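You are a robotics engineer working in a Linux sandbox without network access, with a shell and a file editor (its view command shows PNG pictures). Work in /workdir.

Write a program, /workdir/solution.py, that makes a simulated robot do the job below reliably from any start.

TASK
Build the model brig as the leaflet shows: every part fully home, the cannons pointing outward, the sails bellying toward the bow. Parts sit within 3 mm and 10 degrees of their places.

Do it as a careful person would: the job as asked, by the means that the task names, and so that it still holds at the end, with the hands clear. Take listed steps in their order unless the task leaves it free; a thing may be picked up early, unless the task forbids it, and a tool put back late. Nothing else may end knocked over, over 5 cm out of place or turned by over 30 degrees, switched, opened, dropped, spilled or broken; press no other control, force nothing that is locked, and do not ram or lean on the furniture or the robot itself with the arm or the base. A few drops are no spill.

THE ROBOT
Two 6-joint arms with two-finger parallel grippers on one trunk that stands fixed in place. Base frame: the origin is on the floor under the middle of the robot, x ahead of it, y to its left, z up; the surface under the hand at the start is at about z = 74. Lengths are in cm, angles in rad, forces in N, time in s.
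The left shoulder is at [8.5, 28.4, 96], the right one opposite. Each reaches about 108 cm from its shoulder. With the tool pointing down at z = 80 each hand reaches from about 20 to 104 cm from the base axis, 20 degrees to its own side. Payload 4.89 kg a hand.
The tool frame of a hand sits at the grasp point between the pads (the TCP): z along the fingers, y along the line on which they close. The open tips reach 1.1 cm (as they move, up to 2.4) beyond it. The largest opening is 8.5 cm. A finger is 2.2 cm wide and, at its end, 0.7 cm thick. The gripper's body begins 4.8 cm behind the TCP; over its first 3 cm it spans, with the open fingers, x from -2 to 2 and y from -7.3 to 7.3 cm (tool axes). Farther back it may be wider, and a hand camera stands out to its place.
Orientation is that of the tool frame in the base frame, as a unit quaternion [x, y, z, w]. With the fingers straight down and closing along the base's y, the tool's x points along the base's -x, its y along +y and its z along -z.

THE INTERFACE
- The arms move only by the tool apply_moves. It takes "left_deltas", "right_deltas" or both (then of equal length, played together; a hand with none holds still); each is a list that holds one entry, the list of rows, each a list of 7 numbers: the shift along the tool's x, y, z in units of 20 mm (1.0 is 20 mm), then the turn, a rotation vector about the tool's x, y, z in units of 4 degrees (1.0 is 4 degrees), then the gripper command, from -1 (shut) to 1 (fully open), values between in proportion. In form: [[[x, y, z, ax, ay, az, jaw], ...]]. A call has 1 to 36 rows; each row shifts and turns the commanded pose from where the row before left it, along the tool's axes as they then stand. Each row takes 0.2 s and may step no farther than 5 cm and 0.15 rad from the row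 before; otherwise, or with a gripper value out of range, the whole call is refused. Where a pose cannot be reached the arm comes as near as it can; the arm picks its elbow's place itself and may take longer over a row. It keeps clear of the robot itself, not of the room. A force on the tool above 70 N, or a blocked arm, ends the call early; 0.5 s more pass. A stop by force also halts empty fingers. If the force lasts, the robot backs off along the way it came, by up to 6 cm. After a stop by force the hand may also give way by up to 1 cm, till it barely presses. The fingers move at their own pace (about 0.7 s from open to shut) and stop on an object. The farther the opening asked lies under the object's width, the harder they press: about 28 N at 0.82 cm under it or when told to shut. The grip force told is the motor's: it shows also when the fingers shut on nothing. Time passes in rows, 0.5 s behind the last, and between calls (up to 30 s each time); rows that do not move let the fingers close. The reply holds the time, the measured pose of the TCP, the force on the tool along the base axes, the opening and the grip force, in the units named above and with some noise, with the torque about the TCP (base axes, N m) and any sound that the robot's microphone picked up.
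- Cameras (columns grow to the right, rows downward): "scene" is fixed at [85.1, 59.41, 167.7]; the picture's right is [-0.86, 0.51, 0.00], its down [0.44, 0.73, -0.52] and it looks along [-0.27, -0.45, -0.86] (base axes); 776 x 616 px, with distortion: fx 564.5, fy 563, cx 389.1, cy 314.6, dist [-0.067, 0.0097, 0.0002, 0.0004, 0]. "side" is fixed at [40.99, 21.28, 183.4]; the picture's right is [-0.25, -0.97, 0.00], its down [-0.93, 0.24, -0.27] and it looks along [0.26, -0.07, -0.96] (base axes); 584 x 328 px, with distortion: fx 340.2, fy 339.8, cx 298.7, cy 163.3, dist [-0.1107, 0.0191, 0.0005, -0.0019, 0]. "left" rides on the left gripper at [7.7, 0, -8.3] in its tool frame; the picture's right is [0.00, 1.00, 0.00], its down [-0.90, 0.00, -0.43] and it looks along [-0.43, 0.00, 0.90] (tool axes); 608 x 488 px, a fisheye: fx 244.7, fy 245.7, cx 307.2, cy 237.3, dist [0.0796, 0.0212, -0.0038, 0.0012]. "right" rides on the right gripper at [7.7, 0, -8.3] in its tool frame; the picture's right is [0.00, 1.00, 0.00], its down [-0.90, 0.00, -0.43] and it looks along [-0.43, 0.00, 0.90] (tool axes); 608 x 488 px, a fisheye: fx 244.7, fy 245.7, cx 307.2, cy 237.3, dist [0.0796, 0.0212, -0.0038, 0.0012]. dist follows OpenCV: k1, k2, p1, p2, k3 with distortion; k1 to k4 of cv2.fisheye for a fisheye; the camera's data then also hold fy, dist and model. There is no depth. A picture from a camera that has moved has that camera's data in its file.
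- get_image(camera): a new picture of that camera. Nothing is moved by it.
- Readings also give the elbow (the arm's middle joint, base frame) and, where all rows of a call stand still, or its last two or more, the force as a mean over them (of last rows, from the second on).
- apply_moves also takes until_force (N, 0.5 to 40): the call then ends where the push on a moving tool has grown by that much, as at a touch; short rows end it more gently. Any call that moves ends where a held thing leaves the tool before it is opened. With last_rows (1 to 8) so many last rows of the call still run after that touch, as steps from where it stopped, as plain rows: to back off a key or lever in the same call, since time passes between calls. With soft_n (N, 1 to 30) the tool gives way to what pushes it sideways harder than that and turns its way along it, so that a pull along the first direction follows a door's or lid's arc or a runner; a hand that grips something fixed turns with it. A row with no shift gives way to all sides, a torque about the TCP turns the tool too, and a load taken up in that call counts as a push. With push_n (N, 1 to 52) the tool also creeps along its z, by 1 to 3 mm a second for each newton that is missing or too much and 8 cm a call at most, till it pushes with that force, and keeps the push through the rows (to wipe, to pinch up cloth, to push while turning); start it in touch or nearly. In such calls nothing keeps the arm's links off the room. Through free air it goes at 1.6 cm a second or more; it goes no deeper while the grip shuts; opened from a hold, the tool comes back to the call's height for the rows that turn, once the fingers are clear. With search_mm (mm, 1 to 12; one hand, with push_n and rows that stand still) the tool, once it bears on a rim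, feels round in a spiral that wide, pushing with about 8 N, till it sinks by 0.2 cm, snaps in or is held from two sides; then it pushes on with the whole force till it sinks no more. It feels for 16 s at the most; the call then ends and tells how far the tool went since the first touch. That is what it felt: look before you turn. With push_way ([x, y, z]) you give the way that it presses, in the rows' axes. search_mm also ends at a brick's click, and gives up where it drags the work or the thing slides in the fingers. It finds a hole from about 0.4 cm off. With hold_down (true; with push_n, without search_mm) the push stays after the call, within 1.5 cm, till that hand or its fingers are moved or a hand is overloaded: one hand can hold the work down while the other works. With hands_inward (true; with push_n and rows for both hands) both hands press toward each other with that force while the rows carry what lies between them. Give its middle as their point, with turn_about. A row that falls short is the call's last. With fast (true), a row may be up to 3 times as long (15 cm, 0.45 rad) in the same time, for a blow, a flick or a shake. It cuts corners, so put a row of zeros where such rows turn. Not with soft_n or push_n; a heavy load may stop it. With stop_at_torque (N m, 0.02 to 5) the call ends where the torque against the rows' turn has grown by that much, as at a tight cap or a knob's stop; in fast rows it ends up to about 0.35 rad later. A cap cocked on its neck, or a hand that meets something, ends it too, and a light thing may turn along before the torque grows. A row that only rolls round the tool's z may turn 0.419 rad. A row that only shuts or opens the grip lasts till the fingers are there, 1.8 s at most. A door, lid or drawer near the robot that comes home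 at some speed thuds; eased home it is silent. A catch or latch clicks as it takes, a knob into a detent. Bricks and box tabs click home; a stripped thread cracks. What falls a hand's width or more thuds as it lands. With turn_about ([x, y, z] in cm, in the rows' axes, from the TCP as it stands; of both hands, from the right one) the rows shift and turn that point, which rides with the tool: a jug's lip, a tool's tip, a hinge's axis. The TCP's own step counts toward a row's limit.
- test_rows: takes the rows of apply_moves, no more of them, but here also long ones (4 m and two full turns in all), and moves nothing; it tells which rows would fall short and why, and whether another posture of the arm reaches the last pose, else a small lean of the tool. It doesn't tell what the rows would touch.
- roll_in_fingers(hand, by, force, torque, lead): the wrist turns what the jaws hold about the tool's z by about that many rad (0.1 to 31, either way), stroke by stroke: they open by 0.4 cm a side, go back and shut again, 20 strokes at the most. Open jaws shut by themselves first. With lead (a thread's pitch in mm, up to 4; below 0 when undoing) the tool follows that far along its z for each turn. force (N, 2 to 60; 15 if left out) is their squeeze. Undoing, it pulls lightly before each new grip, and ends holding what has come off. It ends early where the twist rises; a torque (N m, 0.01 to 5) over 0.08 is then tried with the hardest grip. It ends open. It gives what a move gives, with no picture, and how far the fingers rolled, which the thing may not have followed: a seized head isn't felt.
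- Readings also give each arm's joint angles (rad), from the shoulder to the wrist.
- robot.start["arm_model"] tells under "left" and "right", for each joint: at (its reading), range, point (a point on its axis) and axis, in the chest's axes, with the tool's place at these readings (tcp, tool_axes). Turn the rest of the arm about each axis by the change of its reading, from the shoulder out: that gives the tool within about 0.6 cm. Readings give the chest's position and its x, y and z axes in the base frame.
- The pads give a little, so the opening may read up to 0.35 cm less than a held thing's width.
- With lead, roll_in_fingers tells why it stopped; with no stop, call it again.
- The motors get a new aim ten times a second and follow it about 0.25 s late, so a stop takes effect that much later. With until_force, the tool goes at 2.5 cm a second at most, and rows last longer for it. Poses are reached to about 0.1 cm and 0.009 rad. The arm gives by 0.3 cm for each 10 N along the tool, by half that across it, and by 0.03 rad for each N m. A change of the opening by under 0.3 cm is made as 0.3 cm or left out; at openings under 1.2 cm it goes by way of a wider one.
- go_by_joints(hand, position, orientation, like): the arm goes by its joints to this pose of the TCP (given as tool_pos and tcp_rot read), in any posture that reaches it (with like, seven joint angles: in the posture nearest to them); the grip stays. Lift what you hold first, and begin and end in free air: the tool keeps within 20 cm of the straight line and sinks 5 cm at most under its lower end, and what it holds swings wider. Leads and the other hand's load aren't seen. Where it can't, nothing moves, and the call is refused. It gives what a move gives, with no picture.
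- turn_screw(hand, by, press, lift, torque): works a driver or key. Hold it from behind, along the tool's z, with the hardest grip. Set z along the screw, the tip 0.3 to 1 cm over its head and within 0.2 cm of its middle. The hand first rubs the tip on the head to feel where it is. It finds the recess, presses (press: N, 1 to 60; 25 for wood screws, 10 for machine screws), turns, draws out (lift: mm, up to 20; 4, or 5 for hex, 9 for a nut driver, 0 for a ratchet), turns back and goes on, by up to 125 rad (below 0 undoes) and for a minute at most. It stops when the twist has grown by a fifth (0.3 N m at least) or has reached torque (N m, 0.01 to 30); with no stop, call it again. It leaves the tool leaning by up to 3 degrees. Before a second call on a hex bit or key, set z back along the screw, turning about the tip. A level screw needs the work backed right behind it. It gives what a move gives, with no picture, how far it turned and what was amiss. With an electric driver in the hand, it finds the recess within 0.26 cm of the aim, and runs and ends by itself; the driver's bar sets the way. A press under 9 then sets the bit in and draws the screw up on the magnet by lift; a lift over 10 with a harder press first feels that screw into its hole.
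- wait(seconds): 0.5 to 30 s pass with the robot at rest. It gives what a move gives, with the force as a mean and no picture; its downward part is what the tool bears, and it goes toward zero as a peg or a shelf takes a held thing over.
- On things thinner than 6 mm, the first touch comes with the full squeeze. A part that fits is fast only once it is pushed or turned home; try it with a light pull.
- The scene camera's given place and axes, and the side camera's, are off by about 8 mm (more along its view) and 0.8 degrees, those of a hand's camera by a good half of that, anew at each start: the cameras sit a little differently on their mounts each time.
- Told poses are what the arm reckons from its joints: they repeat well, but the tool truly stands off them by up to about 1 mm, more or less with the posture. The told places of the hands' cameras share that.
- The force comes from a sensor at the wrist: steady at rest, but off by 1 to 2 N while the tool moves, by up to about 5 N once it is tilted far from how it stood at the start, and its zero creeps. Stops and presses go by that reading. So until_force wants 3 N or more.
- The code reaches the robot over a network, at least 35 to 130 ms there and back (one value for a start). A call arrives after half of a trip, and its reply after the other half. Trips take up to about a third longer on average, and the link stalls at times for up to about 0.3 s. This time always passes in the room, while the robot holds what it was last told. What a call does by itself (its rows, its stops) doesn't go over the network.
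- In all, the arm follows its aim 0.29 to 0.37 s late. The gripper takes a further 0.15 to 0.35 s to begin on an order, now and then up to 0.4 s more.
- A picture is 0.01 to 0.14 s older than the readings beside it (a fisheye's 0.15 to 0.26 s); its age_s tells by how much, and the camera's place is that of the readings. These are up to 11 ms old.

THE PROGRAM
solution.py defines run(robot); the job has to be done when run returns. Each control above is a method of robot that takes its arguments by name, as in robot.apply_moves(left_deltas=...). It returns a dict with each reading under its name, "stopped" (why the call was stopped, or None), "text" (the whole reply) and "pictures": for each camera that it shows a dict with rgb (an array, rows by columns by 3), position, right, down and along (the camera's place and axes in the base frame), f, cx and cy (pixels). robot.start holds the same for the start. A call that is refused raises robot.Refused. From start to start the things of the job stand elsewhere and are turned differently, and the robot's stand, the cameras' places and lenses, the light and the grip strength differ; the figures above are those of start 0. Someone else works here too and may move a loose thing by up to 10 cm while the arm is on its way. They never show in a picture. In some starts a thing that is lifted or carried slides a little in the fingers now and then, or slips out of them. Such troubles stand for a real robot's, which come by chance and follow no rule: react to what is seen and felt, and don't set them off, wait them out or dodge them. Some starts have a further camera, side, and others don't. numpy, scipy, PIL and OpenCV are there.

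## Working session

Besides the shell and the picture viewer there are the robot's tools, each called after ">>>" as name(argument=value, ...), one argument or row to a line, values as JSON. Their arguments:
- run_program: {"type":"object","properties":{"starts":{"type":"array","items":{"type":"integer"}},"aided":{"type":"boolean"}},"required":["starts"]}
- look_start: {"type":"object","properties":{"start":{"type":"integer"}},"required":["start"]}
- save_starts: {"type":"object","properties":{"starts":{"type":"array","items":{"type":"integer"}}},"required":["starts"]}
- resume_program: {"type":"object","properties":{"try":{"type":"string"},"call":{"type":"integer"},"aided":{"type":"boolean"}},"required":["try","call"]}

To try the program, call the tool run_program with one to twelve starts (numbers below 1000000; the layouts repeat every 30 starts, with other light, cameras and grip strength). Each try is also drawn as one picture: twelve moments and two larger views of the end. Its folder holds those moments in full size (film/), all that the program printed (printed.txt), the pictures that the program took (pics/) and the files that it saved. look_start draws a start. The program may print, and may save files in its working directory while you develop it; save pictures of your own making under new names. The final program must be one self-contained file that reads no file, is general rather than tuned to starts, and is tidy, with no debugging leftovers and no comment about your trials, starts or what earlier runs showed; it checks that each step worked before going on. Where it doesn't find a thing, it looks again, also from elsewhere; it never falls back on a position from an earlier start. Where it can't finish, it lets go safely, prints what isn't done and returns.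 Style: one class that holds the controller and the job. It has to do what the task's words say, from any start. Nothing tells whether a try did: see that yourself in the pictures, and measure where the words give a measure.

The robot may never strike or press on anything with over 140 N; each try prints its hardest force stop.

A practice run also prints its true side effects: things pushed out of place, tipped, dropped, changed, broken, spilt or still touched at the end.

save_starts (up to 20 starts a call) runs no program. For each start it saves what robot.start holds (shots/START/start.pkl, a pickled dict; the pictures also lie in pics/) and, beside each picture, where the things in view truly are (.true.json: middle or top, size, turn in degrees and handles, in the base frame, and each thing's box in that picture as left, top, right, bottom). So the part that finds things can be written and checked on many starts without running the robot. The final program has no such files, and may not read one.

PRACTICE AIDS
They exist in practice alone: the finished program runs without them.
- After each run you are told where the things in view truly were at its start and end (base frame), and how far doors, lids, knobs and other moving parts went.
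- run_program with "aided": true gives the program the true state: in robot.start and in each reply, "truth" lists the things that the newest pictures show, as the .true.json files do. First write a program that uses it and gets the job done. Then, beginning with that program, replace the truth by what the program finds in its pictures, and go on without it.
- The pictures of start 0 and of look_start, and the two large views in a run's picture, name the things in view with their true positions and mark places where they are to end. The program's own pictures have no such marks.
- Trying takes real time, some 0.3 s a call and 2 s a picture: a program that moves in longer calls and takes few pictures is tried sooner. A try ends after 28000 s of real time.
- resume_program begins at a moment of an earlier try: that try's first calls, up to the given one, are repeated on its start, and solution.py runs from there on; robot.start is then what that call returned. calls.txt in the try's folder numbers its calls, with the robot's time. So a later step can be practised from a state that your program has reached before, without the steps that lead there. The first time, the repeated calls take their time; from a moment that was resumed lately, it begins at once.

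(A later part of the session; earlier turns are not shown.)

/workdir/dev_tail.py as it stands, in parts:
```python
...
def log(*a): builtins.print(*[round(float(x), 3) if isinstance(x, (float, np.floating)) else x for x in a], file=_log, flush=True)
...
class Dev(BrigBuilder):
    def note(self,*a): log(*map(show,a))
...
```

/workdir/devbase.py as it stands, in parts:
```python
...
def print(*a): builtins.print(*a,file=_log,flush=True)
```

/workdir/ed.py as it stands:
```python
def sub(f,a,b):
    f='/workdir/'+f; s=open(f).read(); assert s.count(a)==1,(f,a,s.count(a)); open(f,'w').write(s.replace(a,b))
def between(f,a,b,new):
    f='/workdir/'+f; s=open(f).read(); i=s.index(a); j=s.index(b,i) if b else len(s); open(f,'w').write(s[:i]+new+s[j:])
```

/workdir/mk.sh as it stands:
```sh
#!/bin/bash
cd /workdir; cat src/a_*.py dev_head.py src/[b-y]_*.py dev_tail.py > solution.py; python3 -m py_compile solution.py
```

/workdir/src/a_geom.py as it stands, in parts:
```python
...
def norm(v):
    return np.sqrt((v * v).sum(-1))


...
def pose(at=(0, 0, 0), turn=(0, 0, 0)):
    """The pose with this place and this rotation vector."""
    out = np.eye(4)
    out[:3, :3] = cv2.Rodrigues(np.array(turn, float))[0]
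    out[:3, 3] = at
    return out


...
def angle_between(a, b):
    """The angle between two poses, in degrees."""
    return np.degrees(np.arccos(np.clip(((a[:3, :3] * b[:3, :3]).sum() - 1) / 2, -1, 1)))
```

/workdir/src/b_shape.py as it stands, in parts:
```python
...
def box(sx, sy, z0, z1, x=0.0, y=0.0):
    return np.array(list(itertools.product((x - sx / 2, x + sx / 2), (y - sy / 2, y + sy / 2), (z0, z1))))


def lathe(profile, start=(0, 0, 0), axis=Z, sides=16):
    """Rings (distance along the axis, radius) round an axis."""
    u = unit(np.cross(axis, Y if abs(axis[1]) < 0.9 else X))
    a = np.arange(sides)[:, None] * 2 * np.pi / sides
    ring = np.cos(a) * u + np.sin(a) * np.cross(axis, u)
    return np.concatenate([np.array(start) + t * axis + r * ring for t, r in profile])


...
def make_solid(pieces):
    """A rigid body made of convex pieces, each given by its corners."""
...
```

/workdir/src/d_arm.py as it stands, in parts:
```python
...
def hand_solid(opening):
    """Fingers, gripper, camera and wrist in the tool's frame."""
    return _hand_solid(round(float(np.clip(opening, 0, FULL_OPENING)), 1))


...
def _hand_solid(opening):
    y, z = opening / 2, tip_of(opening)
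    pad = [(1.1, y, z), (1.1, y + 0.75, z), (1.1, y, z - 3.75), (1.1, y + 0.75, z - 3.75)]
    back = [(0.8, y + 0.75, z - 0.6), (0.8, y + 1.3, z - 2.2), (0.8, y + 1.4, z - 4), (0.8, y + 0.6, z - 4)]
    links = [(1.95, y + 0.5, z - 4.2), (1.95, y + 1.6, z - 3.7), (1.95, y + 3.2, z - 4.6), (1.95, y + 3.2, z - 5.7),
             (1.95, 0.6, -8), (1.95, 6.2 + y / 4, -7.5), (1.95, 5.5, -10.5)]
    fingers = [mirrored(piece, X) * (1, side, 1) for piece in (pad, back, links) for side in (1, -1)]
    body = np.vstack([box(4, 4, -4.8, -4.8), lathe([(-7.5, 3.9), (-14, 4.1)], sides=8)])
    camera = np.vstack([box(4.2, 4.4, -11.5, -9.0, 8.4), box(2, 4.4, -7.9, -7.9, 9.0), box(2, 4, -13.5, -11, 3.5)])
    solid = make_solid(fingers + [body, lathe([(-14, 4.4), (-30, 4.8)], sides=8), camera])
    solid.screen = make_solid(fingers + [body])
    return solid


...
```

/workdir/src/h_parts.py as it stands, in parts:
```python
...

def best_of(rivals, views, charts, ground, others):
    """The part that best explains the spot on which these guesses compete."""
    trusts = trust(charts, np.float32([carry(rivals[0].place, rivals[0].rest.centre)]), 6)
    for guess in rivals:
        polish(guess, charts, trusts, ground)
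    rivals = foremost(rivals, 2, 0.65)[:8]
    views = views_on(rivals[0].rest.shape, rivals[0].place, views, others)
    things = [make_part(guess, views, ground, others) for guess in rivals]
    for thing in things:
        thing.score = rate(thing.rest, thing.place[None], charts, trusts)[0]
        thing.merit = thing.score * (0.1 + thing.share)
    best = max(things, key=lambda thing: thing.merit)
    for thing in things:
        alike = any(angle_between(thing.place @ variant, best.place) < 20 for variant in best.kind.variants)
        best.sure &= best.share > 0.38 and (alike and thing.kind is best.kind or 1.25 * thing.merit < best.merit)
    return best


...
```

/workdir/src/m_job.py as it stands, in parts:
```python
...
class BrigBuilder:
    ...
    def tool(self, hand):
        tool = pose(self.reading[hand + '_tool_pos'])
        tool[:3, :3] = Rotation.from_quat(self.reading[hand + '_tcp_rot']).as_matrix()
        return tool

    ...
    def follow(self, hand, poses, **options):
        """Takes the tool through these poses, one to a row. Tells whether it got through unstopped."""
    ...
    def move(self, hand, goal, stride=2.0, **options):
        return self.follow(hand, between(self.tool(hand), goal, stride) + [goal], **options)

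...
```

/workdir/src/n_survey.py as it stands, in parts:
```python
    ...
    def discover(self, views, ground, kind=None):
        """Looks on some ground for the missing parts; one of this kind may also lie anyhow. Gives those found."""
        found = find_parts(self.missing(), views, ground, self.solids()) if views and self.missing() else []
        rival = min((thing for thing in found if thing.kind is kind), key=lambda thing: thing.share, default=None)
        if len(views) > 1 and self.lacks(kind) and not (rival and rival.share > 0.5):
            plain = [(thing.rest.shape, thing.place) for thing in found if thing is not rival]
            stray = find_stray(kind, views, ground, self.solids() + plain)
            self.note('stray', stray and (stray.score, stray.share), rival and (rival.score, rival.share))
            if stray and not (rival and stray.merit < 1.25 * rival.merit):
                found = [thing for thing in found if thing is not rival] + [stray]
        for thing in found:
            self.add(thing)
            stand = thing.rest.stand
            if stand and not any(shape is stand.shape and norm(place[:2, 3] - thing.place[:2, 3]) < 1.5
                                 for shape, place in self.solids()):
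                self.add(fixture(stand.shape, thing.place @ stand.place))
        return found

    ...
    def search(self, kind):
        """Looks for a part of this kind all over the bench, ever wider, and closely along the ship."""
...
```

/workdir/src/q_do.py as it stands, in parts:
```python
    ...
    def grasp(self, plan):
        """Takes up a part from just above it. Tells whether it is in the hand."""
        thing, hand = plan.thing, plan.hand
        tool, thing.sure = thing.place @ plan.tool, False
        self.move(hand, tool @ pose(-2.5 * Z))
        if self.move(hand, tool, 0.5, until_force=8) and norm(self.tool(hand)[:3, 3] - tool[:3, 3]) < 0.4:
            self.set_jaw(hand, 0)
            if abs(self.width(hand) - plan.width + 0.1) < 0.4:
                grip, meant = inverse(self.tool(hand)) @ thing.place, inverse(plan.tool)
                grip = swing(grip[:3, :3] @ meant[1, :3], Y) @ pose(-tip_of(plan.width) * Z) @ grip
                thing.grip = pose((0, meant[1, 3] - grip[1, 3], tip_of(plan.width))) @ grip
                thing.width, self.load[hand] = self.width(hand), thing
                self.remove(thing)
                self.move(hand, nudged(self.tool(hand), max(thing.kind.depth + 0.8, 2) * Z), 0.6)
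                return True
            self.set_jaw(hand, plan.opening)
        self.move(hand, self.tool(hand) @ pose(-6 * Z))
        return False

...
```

View /workdir/o.png

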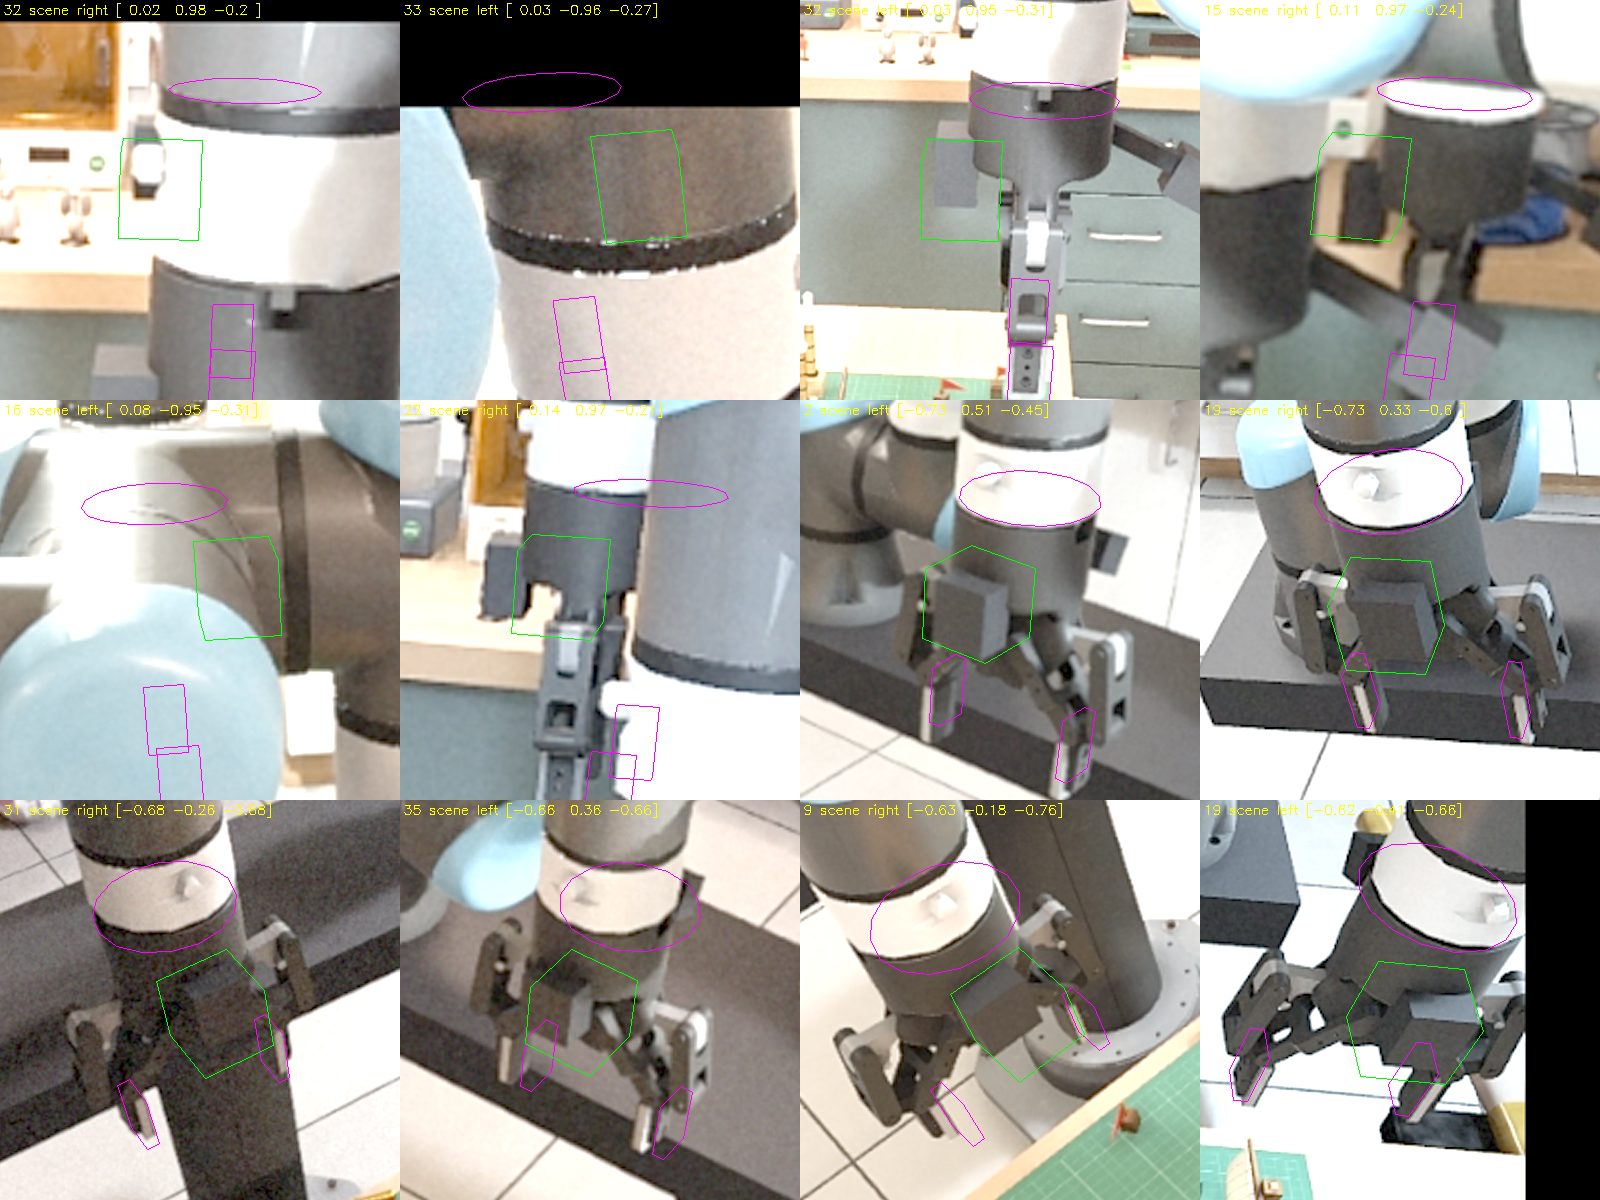

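```bash
cd /workdir && python3 - <<'E'
from ed import *
sub('src/d_arm.py',"""    solid = make_solid(fingers + [body, lathe([(-14, 4.4), (-30, 4.8)], sides=8), camera])
""","""    casing = np.vstack([box(3, 4, -13.3, -7.8, -4.6), box(1, 1.2, -17.5, -17.5, -4.7)])
    solid = make_solid(fingers + [body, lathe([(-14, 4.4), (-30, 4.8)], sides=8), camera, casing])
""")
sub('src/d_arm.py',"Fingers, gripper, camera and wrist in the tool's frame.","Fingers, gripper, wrist, the camera and the casing opposite it, in the tool's frame.")
sub('src/h_parts.py',"""def best_of(""",'''def lie_alike(one, other):
    """Whether two finds are of one kind and lie much the same way."""
    turn = min(angle_between(one.place @ variant, other.place) for variant in one.kind.variants)
    return one.kind is other.kind and turn < 20 and norm(one.place[:3, 3] - other.place[:3, 3]) < 2.5


def best_of(''')
sub('src/h_parts.py',"""    for thing in things:
        alike = any(angle_between(thing.place @ variant, best.place) < 20 for variant in best.kind.variants)
        best.sure &= best.share > 0.38 and (alike and thing.kind is best.kind or 1.25 * thing.merit < best.merit)
""","""    best.sure &= best.share > 0.38 and all(lie_alike(t, best) or 1.25 * t.merit < best.merit for t in things)
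""")
sub('src/n_survey.py',"if stray and not (rival and stray.merit < 1.25 * rival.merit):","if stray and not (rival and stray.merit < (1.5 if lie_alike(stray, rival) else 1.25) * rival.merit):")
sub('src/n_survey.py',"self.note('stray', stray and (stray.score, stray.share), rival and (rival.score, rival.share))","self.note('stray', *[t and f'{t.score:.0f}/{t.share:.2f}' for t in (stray, rival)])")
E
grep -h "^stray" runs/021_*/log.txt | sed 's/np.float64//g' | python3 -c "
import sys,re
for l in sys.stdin:
    v=[float(x) for x in re.findall(r'[\d.]+',l)]
    if len(v)==4: print(round(v[0]*(0.1+v[1])/v[2]/(0.1+v[3]),2),end=' ')
"; echo; (python3 t9.py $(seq 0 14) > h1.txt 2>&1 & python3 t9.py $(seq 15 29) > h2.txt 2>&1; wait); cat h1.txt h2.txt | sed 's/cannon [lr] c0\.[0-9] w1.6 up1.0->1.0 t0\/0 [0-9]*s | //g; s/up1.0->1.0//g' | grep -v ': $' | cut -c1-220
```

```text
1.2 1.12 1.19 1.0 1.19 1.1 1.17 1.12 1.23 0.98 1.01 1.22 1.21 0.95 1.25 1.07 
0 cpu 17: cannon RELAY l c1.7 w1.6  t15/15 6s
1 cpu 38: cannon RELAY l c2.8 w4.1  t0/0 18s
3 cpu 41: cannon RELAY l c2.8 w4.1  t0/0 9s | boat RELAY l c2.8 w5.9  t0/0 16s
5 cpu 27: cannon RELAY l c2.8 w4.1  t0/0 13s
6 cpu 32: cannon RELAY l c1.8 w1.6  t30/30 11s | boat l c2.5 w2.2  t45/45 6s
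7 cpu 48: cannon RELAY l c2.8 w4.1  t0/0 13s | boat RELAY l c2.8 w5.9  t0/0 22s
9 cpu 43: cannon l c1.6 w1.6  t15/15 5s | cannon RELAY r c3.1 w4.1  t15/15 16s | narrow sail l c2.0 w1.44  t30/30 0s
13 cpu 28: cannon RELAY l c2.5 w1.6  t30/30 6s | cannon RELAY l c2.9 w4.1  t0/0 10s
15 cpu 8: cannon l c0.7 w1.6  t0/0 3s
16 cpu 43: cannon RELAY l c1.0 w1.6  t0/0 10s | boat RELAY l c2.8 w5.9  t0/0 25s
19 cpu 10: cannon l c2.1 w1.6  t30/30 1s
22 cpu 27: cannon RELAY l c2.8 w4.1  t0/0 13s
24 cpu 42: cannon l c2.1 w1.6  t30/30 6s | cannon RELAY l c2.8 w4.1  t0/0 18s
25 cpu 31: cannon RELAY r c2.8 w4.1  t0/0 17s
27 cpu 31: cannon RELAY l c2.9 w4.1  t0/0 17s
29 cpu 15: cannon l c0.7 w1.6  t0/0 3s
```

```bash
cd /workdir && python3 - <<'E'
from ed import *
sub('src/q_do.py',"""        self.move(hand, tool @ pose(-2.5 * Z))
        if self.move(hand, tool, 0.5, until_force=8) and norm(self.tool(hand)[:3, 3] - tool[:3, 3]) < 0.4:
""","""        above = tool @ pose(-3 * Z)
        descent = between(self.tool(hand), above, 0.5) + between(above, tool, 0.5) + [tool]
        if self.follow(hand, descent, until_force=8) and norm(self.tool(hand)[:3, 3] - tool[:3, 3]) < 0.4:
""")
E
cp -r src old/src8; echo 'DROP=0.6; WHEN=(0.35,0.85)' > dev_head.py; ./mk.sh; ls runs | grep ^020
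```

```text
020_start63
020_start66
020_start69
020_start73
020_start82
020_start83
020_start84
020_start85
```

>>> run_program(
  starts=[63,66,69,73,83,84],
)

```text
start 63: the program ran to its end; ended at 1699 s after 825 calls; force stops 0; side effects: none; picture: runs/022_start63/film.png
truly, at the start (base frame, cm): ship cannon middle [57.1, 25.8, 75.3], turned 89.0 degrees; ship cannon middle [61.2, 11.1, 76.1], turned -80.0 degrees; ship cannon middle [65.7, 20.0, 76.1], turned -88.0 degrees; ship cannon middle [71.8, 13.1, 76.1], turned -2.0 degrees; deck house middle [59.3, 3.2, 76.7], turned -114.0 degrees; ship boat middle [71.4, 5.9, 76.0], turned -72.0 degrees; ship helm middle [69.7, -6.7, 76.8], turned -98.0 degrees; thick mast middle [86.0, -22.0, 80.9], turned -90.0 degrees; wide sail middle [83.0, 46.2, 78.9], turned -90.0 degrees; topmast middle [61.3, -22.6, 79.5], turned 127.0 degrees; narrow sail middle [67.0, 46.2, 79.1], turned -90.0 degrees; pennant middle [67.4, -32.5, 76.8], turned -89.0 degrees; thick mast middle [86.0, -29.0, 80.9], turned -90.0 degrees; wide sail middle [83.0, 38.7, 78.9], turned -90.0 degrees; topmast middle [74.3, -32.9, 79.5], turned -80.0 degrees; narrow sail middle [67.0, 38.7, 79.1], turned -90.0 degrees
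truly, at the end (base frame, cm): ship cannon middle [83.7, 14.5, 82.9], turned 90.0 degrees; ship cannon middle [76.3, 14.5, 82.9], turned -90.0 degrees; deck house middle [80.0, 23.3, 83.5], turned -90.0 degrees; ship boat middle [80.0, 10.2, 82.8], turned 90.0 degrees; ship helm middle [80.1, 28.4, 83.6], turned -90.0 degrees; thick mast middle [80.0, 1.5, 86.1], turned 180.0 degrees; wide sail middle [80.0, 0.7, 88.0], turned -90.0 degrees; topmast middle [61.3, -22.6, 79.5], turned 127.0 degrees; narrow sail middle [67.0, 46.2, 79.1], turned -90.0 degrees; pennant middle [67.4, -32.5, 76.8], turned -88.0 degrees; thick mast middle [80.0, 18.3, 86.1], turned -90.0 degrees; wide sail middle [83.1, 39.1, 80.3], turned -89.0 degrees; topmast middle [74.3, -32.9, 79.5], turned -80.0 degrees; narrow sail middle [67.0, 38.7, 79.1], turned -90.0 degrees; pennant middle [60.8, -16.6, 76.8], turned -88.0 degrees
Not fitted: wide sail, topmast, topmast, narrow sail, narrow sail, pennant, pennant

start 66: the program ran to its end; ended at 1179 s after 574 calls; force stops 0; side effects: none; picture: runs/022_start66/film.png
truly, at the start (base frame, cm): ship cannon middle [59.9, 12.2, 76.1], turned -20.0 degrees; ship cannon middle [60.4, -20.6, 76.1], turned 122.0 degrees; ship cannon middle [66.1, -5.7, 76.1], turned -131.0 degrees; ship cannon middle [60.7, -0.6, 76.1], turned -81.0 degrees; deck house middle [53.8, -19.8, 76.7], turned 116.0 degrees; ship boat middle [65.9, 4.2, 76.0], turned -75.0 degrees; ship helm middle [65.7, -21.3, 76.8], turned 126.0 degrees; thick mast middle [81.0, -37.0, 80.9], turned -90.0 degrees; wide sail middle [78.0, 31.2, 78.9], turned -90.0 degrees; topmast middle [69.0, -42.1, 79.5], turned -136.0 degrees; narrow sail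 middle [62.0, 31.2, 79.1], turned -90.0 degrees; pennant middle [77.1, -33.6, 76.8], turned -85.0 degrees; thick mast middle [81.0, -44.0, 80.9], turned -90.0 degrees; wide sail middle [78.0, 23.7, 78.9], turned -90.0 degrees; topmast middle [86.1, -44.6, 79.5], turned 3.0 degrees; narrow sail middle [62.0, 23.7, 79.1], turned -90.0 degrees
truly, at the end (base frame, cm): ship cannon middle [71.4, -8.9, 82.9], turned -89.0 degrees; ship cannon middle [71.3, -0.4, 82.9], turned -90.0 degrees; ship cannon middle [78.7, -9.0, 82.9], turned 90.0 degrees; ship cannon middle [78.7, -0.5, 82.9], turned 91.0 degrees; deck house middle [75.0, 8.3, 83.5], turned 90.0 degrees; ship boat middle [75.1, -4.7, 82.8], turned -90.0 degrees; ship helm middle [72.5, 4.0, 83.1], turned -114.0 degrees; thick mast middle [75.0, 3.3, 86.1], turned -90.0 degrees; wide sail middle [74.9, -11.1, 85.5], turned -89.0 degrees; topmast middle [69.0, -42.1, 79.5], turned -136.0 degrees; narrow sail middle [62.0, 31.2, 79.1], turned -90.0 degrees; pennant middle [77.1, -33.6, 76.8], turned -85.0 degrees; thick mast middle [75.0, -13.6, 86.1], turned 0.0 degrees; wide sail middle [75.0, -14.0, 90.4], turned -90.0 degrees; topmast middle [86.1, -44.6, 79.5], turned 3.0 degrees; narrow sail middle [62.0, 23.7, 79.1], turned -90.0 degrees
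Not fitted: helm, wide sail, topmast, topmast, narrow sail, narrow sail, pennant, pennant

start 69: the program ran to its end; ended at 964 s after 463 calls; force stops 0; side effects: none; picture: runs/022_start69/film.png
truly, at the start (base frame, cm): ship cannon middle [57.6, 22.0, 76.1], turned -72.0 degrees; ship cannon middle [67.9, -12.3, 76.1], turned -23.0 degrees; ship cannon middle [72.3, 9.3, 76.1], turned -173.0 degrees; ship cannon middle [71.1, 3.0, 76.1], turned 36.0 degrees; deck house middle [58.6, -9.9, 76.7], turned 82.0 degrees; ship boat middle [66.5, -3.5, 76.0], turned -84.0 degrees; ship helm middle [67.8, 13.0, 76.8], turned -2.0 degrees; thick mast middle [86.0, -32.0, 80.9], turned -90.0 degrees; wide sail middle [83.0, 36.2, 78.9], turned -90.0 degrees; topmast middle [89.0, -43.9, 79.5], turned -25.0 degrees; narrow sail middle [67.0, 36.2, 79.1], turned -90.0 degrees; pennant middle [73.5, -43.2, 76.8], turned -171.0 degrees; thick mast middle [86.0, -39.0, 80.9], turned -90.0 degrees; wide sail middle [83.0, 28.7, 78.9], turned -90.0 degrees; topmast middle [90.5, -34.0, 79.5], turned -179.0 degrees; narrow sail middle [67.0, 28.7, 79.1], turned -90.0 degrees
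truly, at the end (base frame, cm): ship cannon middle [76.3, 4.5, 82.9], turned -90.0 degrees; ship cannon middle [76.3, -4.0, 82.9], turned -90.0 degrees; ship cannon middle [83.7, -4.0, 82.9], turned 91.0 degrees; ship cannon middle [83.7, 4.5, 82.9], turned 90.0 degrees; deck house middle [80.1, 13.3, 83.5], turned 90.0 degrees; ship boat middle [82.3, -0.2, 83.4], turned -90.0 degrees; ship helm middle [80.0, 18.4, 83.6], turned 90.0 degrees; thick mast middle [80.0, 8.3, 86.1], turned -90.0 degrees; wide sail middle [80.1, -9.4, 88.0], turned -90.0 degrees; topmast middle [80.1, -8.6, 95.6], turned 0.0 degrees; narrow sail middle [80.1, -9.4, 96.4], turned -90.0 degrees; pennant middle [80.1, -10.0, 101.0], turned -90.0 degrees; thick mast middle [80.0, -8.5, 86.1], turned -90.0 degrees; wide sail middle [80.1, 7.4, 88.0], turned -90.0 degrees; topmast middle [80.0, 8.3, 95.5], turned -180.0 degrees; narrow sail middle [80.1, 7.4, 96.4], turned -89.0 degrees
Not fitted: boat

start 73: the program ran to its end; ended at 1300 s after 632 calls; force stops 0; side effects: none; picture: runs/022_start73/film.png
truly, at the start (base frame, cm): ship cannon middle [58.8, 29.3, 76.1], turned 91.0 degrees; ship cannon middle [54.0, 14.3, 76.1], turned 173.0 degrees; ship cannon middle [67.0, 9.0, 76.1], turned -8.0 degrees; ship cannon middle [60.7, 9.4, 76.1], turned -81.0 degrees; deck house middle [59.0, -10.3, 76.7], turned -7.0 degrees; ship boat middle [64.2, -1.5, 76.0], turned -4.0 degrees; ship helm middle [72.9, -39.2, 76.8], turned 154.0 degrees; thick mast middle [81.0, -27.0, 80.9], turned -90.0 degrees; wide sail middle [78.0, 41.2, 78.9], turned -90.0 degrees; topmast middle [67.7, -28.0, 79.5], turned -5.0 degrees; narrow sail middle [62.0, 41.2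, 79.1], turned -90.0 degrees; pennant middle [76.0, -33.4, 76.8], turned -179.0 degrees; thick mast middle [81.0, -34.0, 80.9], turned -90.0 degrees; wide sail middle [78.0, 33.7, 78.9], turned -90.0 degrees; topmast middle [64.6, -35.4, 79.5], turned 123.0 degrees; narrow sail middle [62.0, 33.7, 79.1], turned -90.0 degrees
truly, at the end (base frame, cm): ship cannon middle [78.7, 1.0, 82.9], turned 90.0 degrees; ship cannon middle [71.3, 1.0, 82.9], turned -92.0 degrees; ship cannon middle [78.7, 9.5, 82.9], turned 90.0 degrees; ship cannon middle [71.3, 9.5, 82.9], turned -90.0 degrees; deck house middle [75.0, 18.3, 83.5], turned -90.0 degrees; ship boat middle [75.0, 5.3, 82.8], turned -90.0 degrees; ship helm middle [77.2, 13.9, 83.5], turned 162.0 degrees; thick mast middle [65.6, -3.3, 79.2], turned -102.0 degrees; wide sail middle [67.6, -4.2, 80.2], turned 12.0 degrees; topmast middle [75.0, -3.5, 86.9], turned -1.0 degrees; narrow sail middle [62.0, 41.2, 79.1], turned -90.0 degrees; pennant middle [76.0, -33.4, 76.8], turned -179.0 degrees; thick mast middle [75.0, 13.3, 86.1], turned -90.0 degrees; wide sail middle [75.0, 12.5, 88.0], turned -90.0 degrees; topmast middle [75.7, -3.8, 94.9], turned 89.0 degrees; narrow sail middle [62.0, 33.7, 79.1], turned -90.0 degrees
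Not fitted: helm, topmast, narrow sail, narrow sail, pennant, pennant

start 83: the program ran to its end; ended at 835 s after 418 calls; force stops 0; side effects: none; picture: runs/022_start83/film.png
truly, at the start (base frame, cm): ship cannon middle [43.3, 10.4, 76.1], turned -64.0 degrees; ship cannon middle [42.6, 17.0, 76.1], turned -52.0 degrees; ship cannon middle [51.4, 4.5, 76.1], turned 120.0 degrees; ship cannon middle [50.7, -0.6, 76.1], turned -81.0 degrees; deck house middle [47.1, -17.5, 76.7], turned -7.0 degrees; ship boat middle [53.7, -8.1, 76.0], turned 89.0 degrees; ship helm middle [59.6, -52.7, 74.9], turned 135.0 degrees; thick mast middle [71.0, -37.0, 80.9], turned -90.0 degrees; wide sail middle [68.0, 31.2, 78.9], turned -90.0 degrees; topmast middle [59.7, -45.2, 79.5], turned 14.0 degrees; narrow sail middle [52.0, 31.2, 79.1], turned -90.0 degrees; pennant middle [48.6, -43.8, 76.8], turned -47.0 degrees; thick mast middle [71.0, -44.0, 80.9], turned -90.0 degrees; wide sail middle [68.0, 23.7, 78.9], turned -90.0 degrees; topmast middle [76.3, -32.2, 79.5], turned -5.0 degrees; narrow sail middle [52.0, 23.7, 79.1], turned -90.0 degrees
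truly, at the end (base frame, cm): ship cannon middle [61.3, -0.5, 82.9], turned -89.0 degrees; ship cannon middle [61.3, -8.9, 82.9], turned -90.0 degrees; ship cannon middle [68.7, -9.0, 82.9], turned 90.0 degrees; ship cannon middle [68.7, -0.5, 82.9], turned 91.0 degrees; deck house middle [65.0, 8.3, 83.5], turned 90.0 degrees; ship boat middle [65.0, -4.7, 82.8], turned 90.0 degrees; ship helm middle [65.0, 13.4, 83.6], turned 89.0 degrees; thick mast middle [65.0, -13.5, 86.1], turned -90.0 degrees; wide sail middle [65.1, -14.3, 88.0], turned -90.0 degrees; topmast middle [59.7, -45.2, 79.5], turned 14.0 degrees; narrow sail middle [52.0, 31.2, 79.1], turned -90.0 degrees; pennant middle [48.6, -43.8, 76.8], turned -47.0 degrees; thick mast middle [65.0, 3.3, 86.1], turned -90.0 degrees; wide sail middle [76.0, -7.9, 76.1], turned -147.0 degrees; topmast middle [76.3, -32.2, 79.5], turned -5.0 degrees; narrow sail middle [52.0, 23.7, 79.1], turned -90.0 degrees
Not fitted: helm, wide sail, topmast, topmast, narrow sail, narrow sail, pennant, pennant

start 84: the program ran to its end; ended at 697 s after 352 calls; force stops 0; side effects: none; picture: runs/022_start84/film.png
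truly, at the start (base frame, cm): ship cannon middle [76.0, 49.7, 75.3], turned -68.0 degrees; ship cannon middle [55.5, -9.7, 76.1], turned 40.0 degrees; ship cannon middle [55.4, 1.4, 76.1], turned 8.0 degrees; ship cannon middle [55.7, 13.8, 76.1], turned -44.0 degrees; deck house middle [43.8, -15.6, 76.7], turned 94.0 degrees; ship boat middle [51.5, 1.5, 76.0], turned -84.0 degrees; ship helm middle [50.5, -8.9, 76.8], turned 3.0 degrees; thick mast middle [71.0, -27.0, 80.9], turned -90.0 degrees; wide sail middle [68.0, 41.2, 78.9], turned -90.0 degrees; topmast middle [54.7, -21.6, 79.5], turned 139.0 degrees; narrow sail middle [52.0, 41.2, 79.1], turned -90.0 degrees; pennant middle [48.8, -26.0, 76.8], turned -17.0 degrees; thick mast middle [71.0, -34.0, 80.9], turned -90.0 degrees; wide sail middle [68.0, 33.7, 78.9], turned -90.0 degrees; topmast middle [45.3, -32.4, 79.5], turned -128.0 degrees; narrow sail middle [52.0, 33.7, 79.1], turned -90.0 degrees
truly, at the end (base frame, cm): ship cannon middle [61.2, 0.9, 82.9], turned -90.0 degrees; ship cannon middle [68.7, 9.4, 82.9], turned 90.0 degrees; ship cannon middle [68.6, 0.9, 82.9], turned 89.0 degrees; ship cannon middle [61.3, 9.5, 82.9], turned -90.0 degrees; deck house middle [65.0, 18.2, 83.5], turned 90.0 degrees; ship boat middle [64.7, 5.5, 83.3], turned -87.0 degrees; ship helm middle [65.0, 23.4, 83.6], turned 89.0 degrees; thick mast middle [65.0, 13.3, 86.1], turned -92.0 degrees; wide sail middle [65.0, -4.4, 88.0], turned -89.0 degrees; topmast middle [54.7, -21.6, 79.5], turned 139.0 degrees; narrow sail middle [52.0, 41.2, 79.1], turned -90.0 degrees; pennant middle [48.9, -26.0, 76.8], turned -17.0 degrees; thick mast middle [64.9, -3.6, 86.1], turned 180.0 degrees; wide sail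 middle [69.5, 0.8, 83.4], turned -88.0 degrees; topmast middle [45.3, -32.4, 79.5], turned -128.0 degrees; narrow sail middle [52.0, 33.7, 79.1], turned -90.0 degrees
Not fitted: wide sail, topmast, topmast, narrow sail, narrow sail, pennant, pennant
```

```bash
cd /workdir; cat > drops.py <<'E'
import sys,re
def sq(l): return re.sub(r'\s+',' ',l).replace('[ ','[').replace(' ]',']').strip()
def rnd(l): return re.sub(r'\[([^\]]*)\]',lambda m:'['+' '.join(f'{float(x):.1f}' for x in m[1].split())+']',l)
for run in sys.argv[1:]:
    print('\n##',run,end=''); last=''; skip=True; quiet=True
    for l in map(sq,open(f'runs/{run}/log.txt')):
        w=l.split(); o=None
        if not w: continue
        if w[0]=='=====': m=re.search(r'===== (\D+) (SEAT|RELAY) \[.*\] (left|right) cost (\S+) w (\S+)',l); o=f'|{m[1][:6]} {m[2][0]}{m[3][0]} c{float(m[4]):.1f}'; skip=False
        elif skip: continue
        elif w[0]=='DROPPING': o='\n  '+rnd(l).replace('rel hull ','')
        elif w[0]=='DISCOVER': o='#'+w[4]
        elif w[0]=='stray': o=f'st({w[1]},{w[2]})'.replace('None','-') if w[1:]!=['None','None'] else None
        elif w[0]=='found': m=re.search(r'found (\D+) (\[.*?\]) .* up (\S+) sc (\S+) sh (\S+)',l); o=f'{m[1][:4]}{rnd(m[2])}u{m[3]} {m[4]}/{m[5]}'
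        elif w[0] in('FAILED','EXAMINE','RESCAN','SWEEP','REFIND_SHIP','GONE','SET_DOWN'): o={'EXAMINE':'E','RESCAN':'R','SWEEP':'SW','SET_DOWN':'SD'}.get(w[0],w[0])
        elif w[0] in('PUSHED_FREE','STEP_OUT','STEP'): o=' '.join(w[:2])
        elif w[0]=='NO': o='noroute'
        elif w[0]=='shows' and float(w[-1])<0: o='H'+w[-1]
        elif 'left the tool' in l: o='LEFT'
        elif 'passed its limit' in l: o='FORCE'
        if o and o!=last: print(' '+o,end=''); last=o
E
python3 drops.py $(ls runs | grep ^022) | cut -c1-900
```

```text
## 022_start63 |cannon Sl c0.6 
  DROPPING cannon [-2.9 2.8 5.6] R st(19/0.67,-) #2 cann[76.8 15.2 82.9]u0.16 19/0.67 FAILED E st(21/0.66,-) #3 cann[76.9 15.2 83.0]u0.12 21/0.66 |cannon Sl c0.7 |cannon Rl c3.0 SD E #4 cann[62.5 15.2 74.8]u1.00 22/0.60 |cannon Sr c1.5 |cannon Rl c4.2 SD E #5 cann[62.7 15.2 74.8]u1.00 24/0.60 |cannon Sl c0.7 LEFT R #6 cann[66.9 15.4 75.5]u-0.00 28/0.62 FAILED E #7 cann[66.9 15.4 75.6]u-0.01 29/0.64 |cannon Rl c2.8 SD E #8 cann[62.0 14.7 75.6]u-0.01 29/0.66 |cannon Rl c2.8 SD E #9 cann[61.9 14.5 75.6]u-0.00 29/0.71 |cannon Rl c5.0 SD E #10 cann[62.6 15.2 74.8]u1.00 24/0.64 |cannon Sl c0.7 |boat Rl c2.8 SD E #11 boat[64.0 15.2 74.8]u1.00 40/0.77 |boat Sl c0.2 
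  DROPPING boat [-6.5 0.6 5.7] R #12 boat[66.2 16.9 75.7]u0.10 43/0.56 FAILED E #13 boat[66.2 16.9 75.6]u0.16 43/0.58 |boat Rl c4.4 SD E #14 boat[64.1 15.1 74.8]u1.00 40/0.76 |boat Sl c0.2 E #15 deck[59.3 3.2 74.8]u1.00 95/0.66 |deck h Sl c0.4 
  DROPPING deck house [-9.2 2.8 5.7] R #16 deck[70.7 14.4 74.7]u1.00 94/0.61 FAILED |deck h Sl c0.8 |helm Sl c0.4 
  DROPPING helm [-3.8 4.1 5.6] R #17 helm[65.2 24.4 75.7]u0.14 15/0.63 FAILED E #18 helm[65.2 24.4 75.8]u0.12 20/0.60 |helm Sl c2.4 |mast Sr c0.5 
  DROPPING mast [-1.6 -10.9 10.5] R #19 SW #20 R #21 R #22 R #23 R #24 SW #25 topm[74.3 -32.9 74.8]u1.00 36/0.63 mast[78.5 74.7 74.8]u0.00 19/0.30 penn[67.4 -31.2 74.8]u1.00 10/0.52 FAILED E #26 R #27 |mast Sr c0.5 SW #28 mast[76.3 -2.7 76.9]u-0.15 29/0.66 E st(38/0.69,34/0.46) #29 mast[76.3 -2.6 77.0]u-0.15 38/0.69 |mast Sl c3.8 noroute STEP_OUT True SD noroute STEP_OUT False FAILED E st(19/0.60,-) #30 mast[61.7 24.7 75.5]u0.01 19/0.60 PUSHED_FREE True E #31 mast[60.8 25.0 75.8]u-0.03 34/0.63 |mast Rl c0.3 SD E #32 mast[68.3 -1.4 75.8]u-0.02 35/0.67 |mast Sl c1.9 LEFT R #33 SW #34 mast[67.9 -1.4 75.8]u-0.03 31/0.65 FAILED E #35 mast[67.9 -1.4 75.8]u-0.02 35/0.63 |mast Sl c1.9 REFIND_SHIP |wide s Sl c0.8 LEFT R #36 SW #37 wide[92.7 38.2 75.7]u-0.43 41/0.29 FAILED E st(132/0.42,118/0.49) #38 wide[85.8 43.2 76.9]u0.59 118/0.49 |wide s Sl c1.4 |wide s Rl c1.5 GONE R st(-,58/0.28) #39 wide[9
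## 022_start66 |cannon Sr c0.6 
  DROPPING cannon [-8.2 -1.4 5.6] R GONE #1 cann[66.1 -6.7 75.6]u-0.04 27/0.59 cann[66.0 -1.9 75.6]u-0.06 24/0.68 FAILED E #2 cann[66.1 -6.8 75.6]u-0.03 29/0.58 E #3 cann[66.0 -2.0 75.6]u-0.04 28/0.66 |cannon Sr c0.7 SD FAILED E #4 cann[59.7 -20.9 74.8]u1.00 24/0.56 |cannon Sr c0.7 |cannon Rr c5.1 SD E #5 cann[57.5 12.2 74.8]u1.00 24/0.62 |cannon Sr c0.7 |cannon Rr c2.8 SD E #6 cann[58.2 -2.1 75.7]u-0.04 29/0.62 |cannon Rl c4.9 SD E #7 cann[57.7 -3.0 74.8]u1.00 23/0.55 |cannon Sr c0.7 |boat Rl c2.6 SD E #8 boat[57.5 0.3 74.8]u1.00 38/0.79 |boat Sr c0.2 E #9 deck[53.7 -19.7 74.8]u1.00 98/0.75 |deck h Sl c0.4 |helm Sl c0.6 
  DROPPING helm [-3.4 4.1 5.8] R st(7/0.31,-) #10 helm[71.5 4.4 82.8]u0.14 7/0.31 FAILED E #11 R #12 SW #13 R st(8/0.56,-) #14 helm[71.2 4.2 83.1]u-0.01 8/0.56 E #15 R st(8/0.50,-) #16 helm[71.2 4.2 83.0]u0.02 8/0.50 PUSHED_FREE False STEP FAILED |mast Sr c0.1 
  DROPPING mast [5.1 -30.1 6.6] R st(19/0.59,13/0.36) #17 mast[82.1 -34.8 76.1]u-0.16 19/0.59 FAILED E #18 mast[82.1 -34.8 76.2]u-0.16 16/0.61 |mast Sr c0.2 |mast Rr c1.9 SD E #19 mast[63.3 9.1 75.7]u-0.01 37/0.65 |mast Sl c1.9 REFIND_SHIP |wide s Sl c1.3 
  DROPPING wide sail [-0.1 -6.8 20.9] R st(40/0.64,-) #20 wide[75.0 -11.4 87.0]u0.88 40/0.64 FAILED E st(21/0.40,-) #21 wide[74.8 -11.3 86.7]u0.78 21/0.40 |wide s Sl c1.9 |wide s Sl c2.5 SD FAILED E st(30/0.42,-) #22 wide[75.6 -13.3 86.1]u0.98 30/0.42 PUSHED_FREE False STEP FAILED
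## 022_start69 |cannon Sl c0.7 |cannon Sr c0.7 |cannon Sl c1.6 |cannon Rr c3.1 SD E #2 cann[70.0 -21.8 74.8]u1.00 25/0.55 |cannon Sr c0.8 |boat Sl c0.3 
  DROPPING boat [-3.3 -2.3 5.7] R st(15/0.49,-) #3 boat[81.5 -0.2 84.5]u-1.00 15/0.49 FAILED E st(17/0.48,-) #4 boat[81.5 -0.2 84.5]u-1.00 17/0.48 PUSHED_FREE False STEP FAILED E #5 deck[58.6 -9.9 74.8]u1.00 97/0.68 |deck h Sl c0.4 |helm Sl c0.4 
  DROPPING helm [-4.0 15.0 5.7] R st(6/0.49,-) #6 helm[76.2 16.6 82.9]u0.95 6/0.49 FAILED E #7 R st(7/0.34,-) #8 helm[77.2 16.1 82.8]u0.98 7/0.34 E #9 R st(7/0.53,-) #10 helm[76.2 16.6 82.9]u0.95 7/0.53 |helm Sl c0.7 |mast Sr c0.2 |mast Sr c0.6 |wide s Sl c1.4 
  DROPPING wide sail [-1.1 -2.2 20.8] R #11 wide[64.2 -2.1 75.5]u0.45 126/0.61 FAILED E #12 wide[64.1 -2.2 75.5]u0.52 140/0.53 |wide s Sr c2.0 |wide s Sl c0.7 E #13 topm[90.5 -34.0 74.8]u1.00 33/0.62 E #14 topm[89.0 -43.9 74.8]u1.00 29/0.67 |topmas Sr c0.4 |topmas Sr c0.7 |narrow Sr c2.0 
  DROPPING narrow sail [-16.9 23.2 24.7] R #15 narr[64.0 17.8 76.3]u-0.57 120/0.54 FAILED E #16 narr[64.1 17.7 76.3]u-0.51 122/0.51 |narrow Sl c2.0 |narrow Sl c3.9 |pennan Sr c0.5 |pennan Sl c0.7
## 022_start73 |cannon Sl c0.6 
  DROPPING cannon [-2.9 3.0 3.7] R st(20/0.46,-) #3 cann[72.0 9.4 82.9]u0.11 20/0.46 FAILED E st(19/0.60,-) #4 cann[72.0 9.4 82.9]u0.16 19/0.60 |cannon Sl c0.7 |cannon Rl c2.9 SD E st(25/0.48,22/0.40) #5 cann[57.5 8.5 74.8]u1.00 22/0.40 |cannon Sl c0.7 |cannon Rl c2.6 SD E st(27/0.54,24/0.46) #6 cann[57.5 8.6 74.8]u1.00 24/0.46 |cannon Sl c0.7 |cannon Rr c4.6 GONE R st(11/0.65,-) #7 cann[72.0 10.0 82.2]u0.56 11/0.65 FAILED E st(15/0.69,-) #8 cann[72.1 10.0 82.2]u0.55 15/0.69 |cannon Rr c3.6 SD E #9 cann[57.5 8.6 74.8]u1.00 25/0.54 |cannon Sl c0.7 |boat Sl c0.2 
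  DROPPING boat [-3.0 -3.2 5.7] R #10 boat[63.1 3.5 74.8]u1.00 33/0.62 FAILED |boat Sl c0.2 |deck h Sl c0.4 
  DROPPING deck house [-8.8 -4.0 5.7] R #11 deck[66.3 2.6 74.8]u1.00 88/0.52 FAILED |deck h Sl c1.4 E st(11/0.47,13/0.43) #12 helm[72.9 -39.2 74.8]u1.00 13/0.43 |helm Sr c1.6 
  DROPPING helm [-0.2 10.3 5.6] R st(8/0.52,-) #13 helm[76.5 12.1 83.1]u0.15 8/0.52 FAILED E st(9/0.39,-) #14 helm[76.4 12.0 83.2]u0.10 9/0.39 PUSHED_FREE False STEP FAILED |mast Sr c0.2 
  DROPPING mast [1.9 -20.2 10.5] R st(17/0.55,-) #15 mast[77.0 -13.8 74.7]u1.00 17/0.55 FAILED E st(18/0.56,8/0.29) #16 mast[77.0 -13.8 74.7]u1.00 18/0.56 |mast Sr c0.2 |mast Sr c0.5 |wide s Sl c0.7 
  DROPPING wide sail [-0.0 -10.1 17.8] R st(91/0.35,64/0.31) #17 wide[72.7 -9.4 84.2]u-0.44 91/0.35 FAILED E st(81/0.42,-) #18 wide[72.6 -9.4 84.8]u-0.51 81/0.42 |wide s Sl c1.3 |wide s Rr c0.5 SD E st(-,167/0.33) #19 wide[58.3 -14.1 76.3]u-0.50 167/0.33 |wide s Rr c0.4 FAILED E st(158/0.40,142/0.36) #20 wide[57.8 -14.5 75.3]u0.46 142/0.36 PUSHED_FREE True E st(164/0.57,161/0.35) #21 wide[58.4 -12.1 77.7]u-0.15 164/0.57 |wide s Sl c2.8 |topmas Sr c0.2 REFIND_SHIP H-2.086 H-1.957 R #22 FAILED |topmas Sr c0.2 REFIND_SHIP SW #23 R st(-,7/0.26) #24 topm[62.0 -0.6 76.3]u-0.09 7/0.26 E #25 R #26 SW #27 R st(11/0.31,8/0.25) #28 topm[68.1 -5.0 82.2]u-0.68 11/0.31 E #29 R #30 STEP FAILED
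## 022_start83 |cannon Sr c0.6 
  DROPPING cannon [-5.6 -3.5 5.8] R #3 cann[58.5 -6.6 75.6]u-0.01 25/0.59 FAILED E #4 cann[58.5 -6.5 75.6]u-0.02 26/0.60 |cannon Sr c0.6 |boat Rr c0.4 SD PUSHED_FREE True E #5 cann[57.8 -10.7 75.6]u0.00 27/0.62 |cannon Rr c5.0 SD E #6 cann[47.5 13.6 74.8]u1.00 24/0.50 |cannon Sr c0.7 E #7 boat[49.0 3.1 74.8]u1.00 39/0.81 |boat Sr c0.1 |deck h Sr c0.4 E st(5/0.51,5/0.49) #8 helm[58.2 -51.3 74.9]u-0.00 5/0.49 |helm Rr c4.7 SD E #9 helm[49.0 0.1 74.8]u1.00 18/0.54 |helm Sl c0.3 
  DROPPING helm [-0.0 16.8 5.7] R #10 SW #11 helm[53.0 59.1 75.5]u-0.19 4/0.36 FAILED E #12 R #13 SW #14 helm[53.0 59.1 75.5]u-0.19 4/0.39 E #15 R #16 STEP FAILED |mast Sr c0.1 |wide s Sl c0.7 
  DROPPING wide sail [1.2 7.0 20.7] R st(45/0.42,83/0.43) #17 wide[76.2 -6.3 76.5]u-0.37 83/0.43 FAILED E st(47/0.31,49/0.36) #18 wide[77.3 -7.8 74.7]u0.71 49/0.36 |wide s Sl c1.3 PUSHED_FREE False STEP FAILED
## 022_start84 |cannon Sl c0.6 |cannon Sl c0.8 |cannon Sl c2.1 |cannon Rl c2.8 SD LEFT R #1 cann[45.8 17.4 75.6]u-0.06 27/0.53 E #2 cann[45.8 17.4 75.7]u-0.05 27/0.62 |cannon Rl c4.9 SD LEFT R #3 cann[47.5 13.6 74.8]u1.00 20/0.52 |cannon Sl c0.7 |boat Sl c0.1 E #4 deck[43.8 -15.6 74.8]u1.00 100/0.66 |deck h Sl c0.4 
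  DROPPING deck house [-3.5 6.1 5.7] R st(47/0.33,-) #5 deck[64.8 13.4 84.8]u-0.07 47/0.33 FAILED E st(48/0.66,-) #6 deck[65.0 13.3 84.1]u0.05 48/0.66 |deck h Rl c3.6 SD E #7 deck[47.4 2.5 74.8]u1.00 102/0.63 |deck h Sl c0.4 |helm Sl c0.4 |mast Sr c0.1 
  DROPPING mast [1.9 -20.2 10.5] R st(22/0.47,-) #8 mast[66.9 -13.7 74.8]u1.00 22/0.47 FAILED E st(18/0.48,-) #9 mast[66.9 -13.7 74.8]u1.00 18/0.48 |mast Sr c0.1 |mast Sr c0.2 |wide s Sl c0.6 
  DROPPING wide sail [0.5 -3.2 20.9] R #10 wide[82.3 19.9 73.3]u0.04 14/0.59 FAILED E #11 wide[81.6 22.6 73.8]u-0.29 26/0.63 |wide s Sl c1.2 PUSHED_FREE False STEP FAILED
```

```bash
cd /workdir && python3 - <<'E'
import glob,re,numpy as np
seen=set()
for f in sorted(glob.glob('runs/0[12]*/log.txt')):
    hull=None; name=''
    for l in open(f):
        if l.startswith('hull '):
            m=re.search(r'\[([^\]]*)\]',l); hull=np.array(m[1].split(),float) if m else None
        if l.startswith('====='): name=l[6:22]; m=re.search(r'\[([^\]]*)\]',l); src=np.array(m[1].split(),float)
        if 'left the tool' in l and hull is not None:
            p=np.array(re.findall(r'\[([^\]]*)\] F',l)[0].split(),float); d=p-hull
            print(f[5:16],name,'rel hull',d.round(0),'from pick',np.round(np.linalg.norm((p-src)[:2])),'OVER DECK' if abs(d[0])<6 and abs(d[1])<20 else '')
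E
python3 drops.py 022_start63 | tail -1 | cut -c600-2400; cat t30.py
```

```text
014_start37 boat RELAY [61.5 rel hull [-15.   1.   1.] from pick 7.0 
018_start32 cannon SEAT [54. rel hull [-15.  10.   9.] from pick 0.0 
019_start76 deck house SEAT  rel hull [-10.  -0.  10.] from pick 11.0 
019_start76 narrow sail SEAT rel hull [-6. 23. 31.] from pick 13.0 
020_start63 cannon RELAY [71 rel hull [-14.   3.  -2.] from pick 6.0 
020_start69 pennant SEAT [ 7 rel hull [ -6. -44.  24.] from pick 0.0 
020_start73 cannon SEAT [56. rel hull [-16.   1.  -4.] from pick 3.0 
020_start82 deck house SEAT  rel hull [-11.  -2.  10.] from pick 17.0 
021_start64 cannon SEAT [56. rel hull [-13.   8.   9.] from pick 0.0 
021_start68 helm SEAT [ 52.2 rel hull [-18. -24.   7.] from pick 0.0 
021_start87 deck house SEAT  rel hull [ -8. -15.  10.] from pick 4.0 
021_start87 pennant SEAT [ 6 rel hull [ -8. -19.  25.] from pick 16.0 
022_start63 cannon SEAT [62. rel hull [-12.   4.   9.] from pick 5.0 
022_start63 mast SEAT [68.34 rel hull [-23. -13.  -2.] from pick 12.0 
022_start63 wide sail SEAT [ rel hull [ 3. 29.  4.] from pick 0.0 
022_start84 cannon RELAY [55 rel hull [-17.   6.   5.] from pick 13.0 
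022_start84 cannon RELAY [45 rel hull [-19.   7.  -3.] from pick 4.0 
-1.4 75.8]u-0.03 31/0.65 FAILED E #35 mast[67.9 -1.4 75.8]u-0.02 35/0.63 |mast Sl c1.9 REFIND_SHIP |wide s Sl c0.8 LEFT R #36 SW #37 wide[92.7 38.2 75.7]u-0.43 41/0.29 FAILED E st(132/0.42,118/0.49) #38 wide[85.8 43.2 76.9]u0.59 118/0.49 |wide s Sl c1.4 |wide s Rl c1.5 GONE R st(-,58/0.28) #39 wide[92.8 28.4 76.0]u-0.30 58/0.28 FAILED E st(16/0.52,30/0.26) #40 wide[92.5 21.1 76.3]u-0.45 30/0.26 |wide s Rl c1.0 FAILED E st(-,41/0.32) #41 wide[96.5 15.8 74.8]u0.71 41/0.32 PUSHED_FREE False STEP FAILED
from devlib import *
import re
r,x,y=sys.argv[1],float(sys.argv[2]),float(sys.argv[3])
D=loadrun(r); V=[view_at(D,i) for i in range(min(22,len(D['shots'])))]
p=np.array([x,y,75.])
V=sorted([v for v in V if sees(v,p[None])[0]],key=lambda v:norm(v.pose[:3,3]-p))[:4]
ims=[overlay(v,[],300,half=50,centre=project(v,p[None])[0]) for v in V]
print([round(norm(v.pose[:3,3]-p)) for v in V])
cv2.imwrite('o.png',np.hstack(ims))
```

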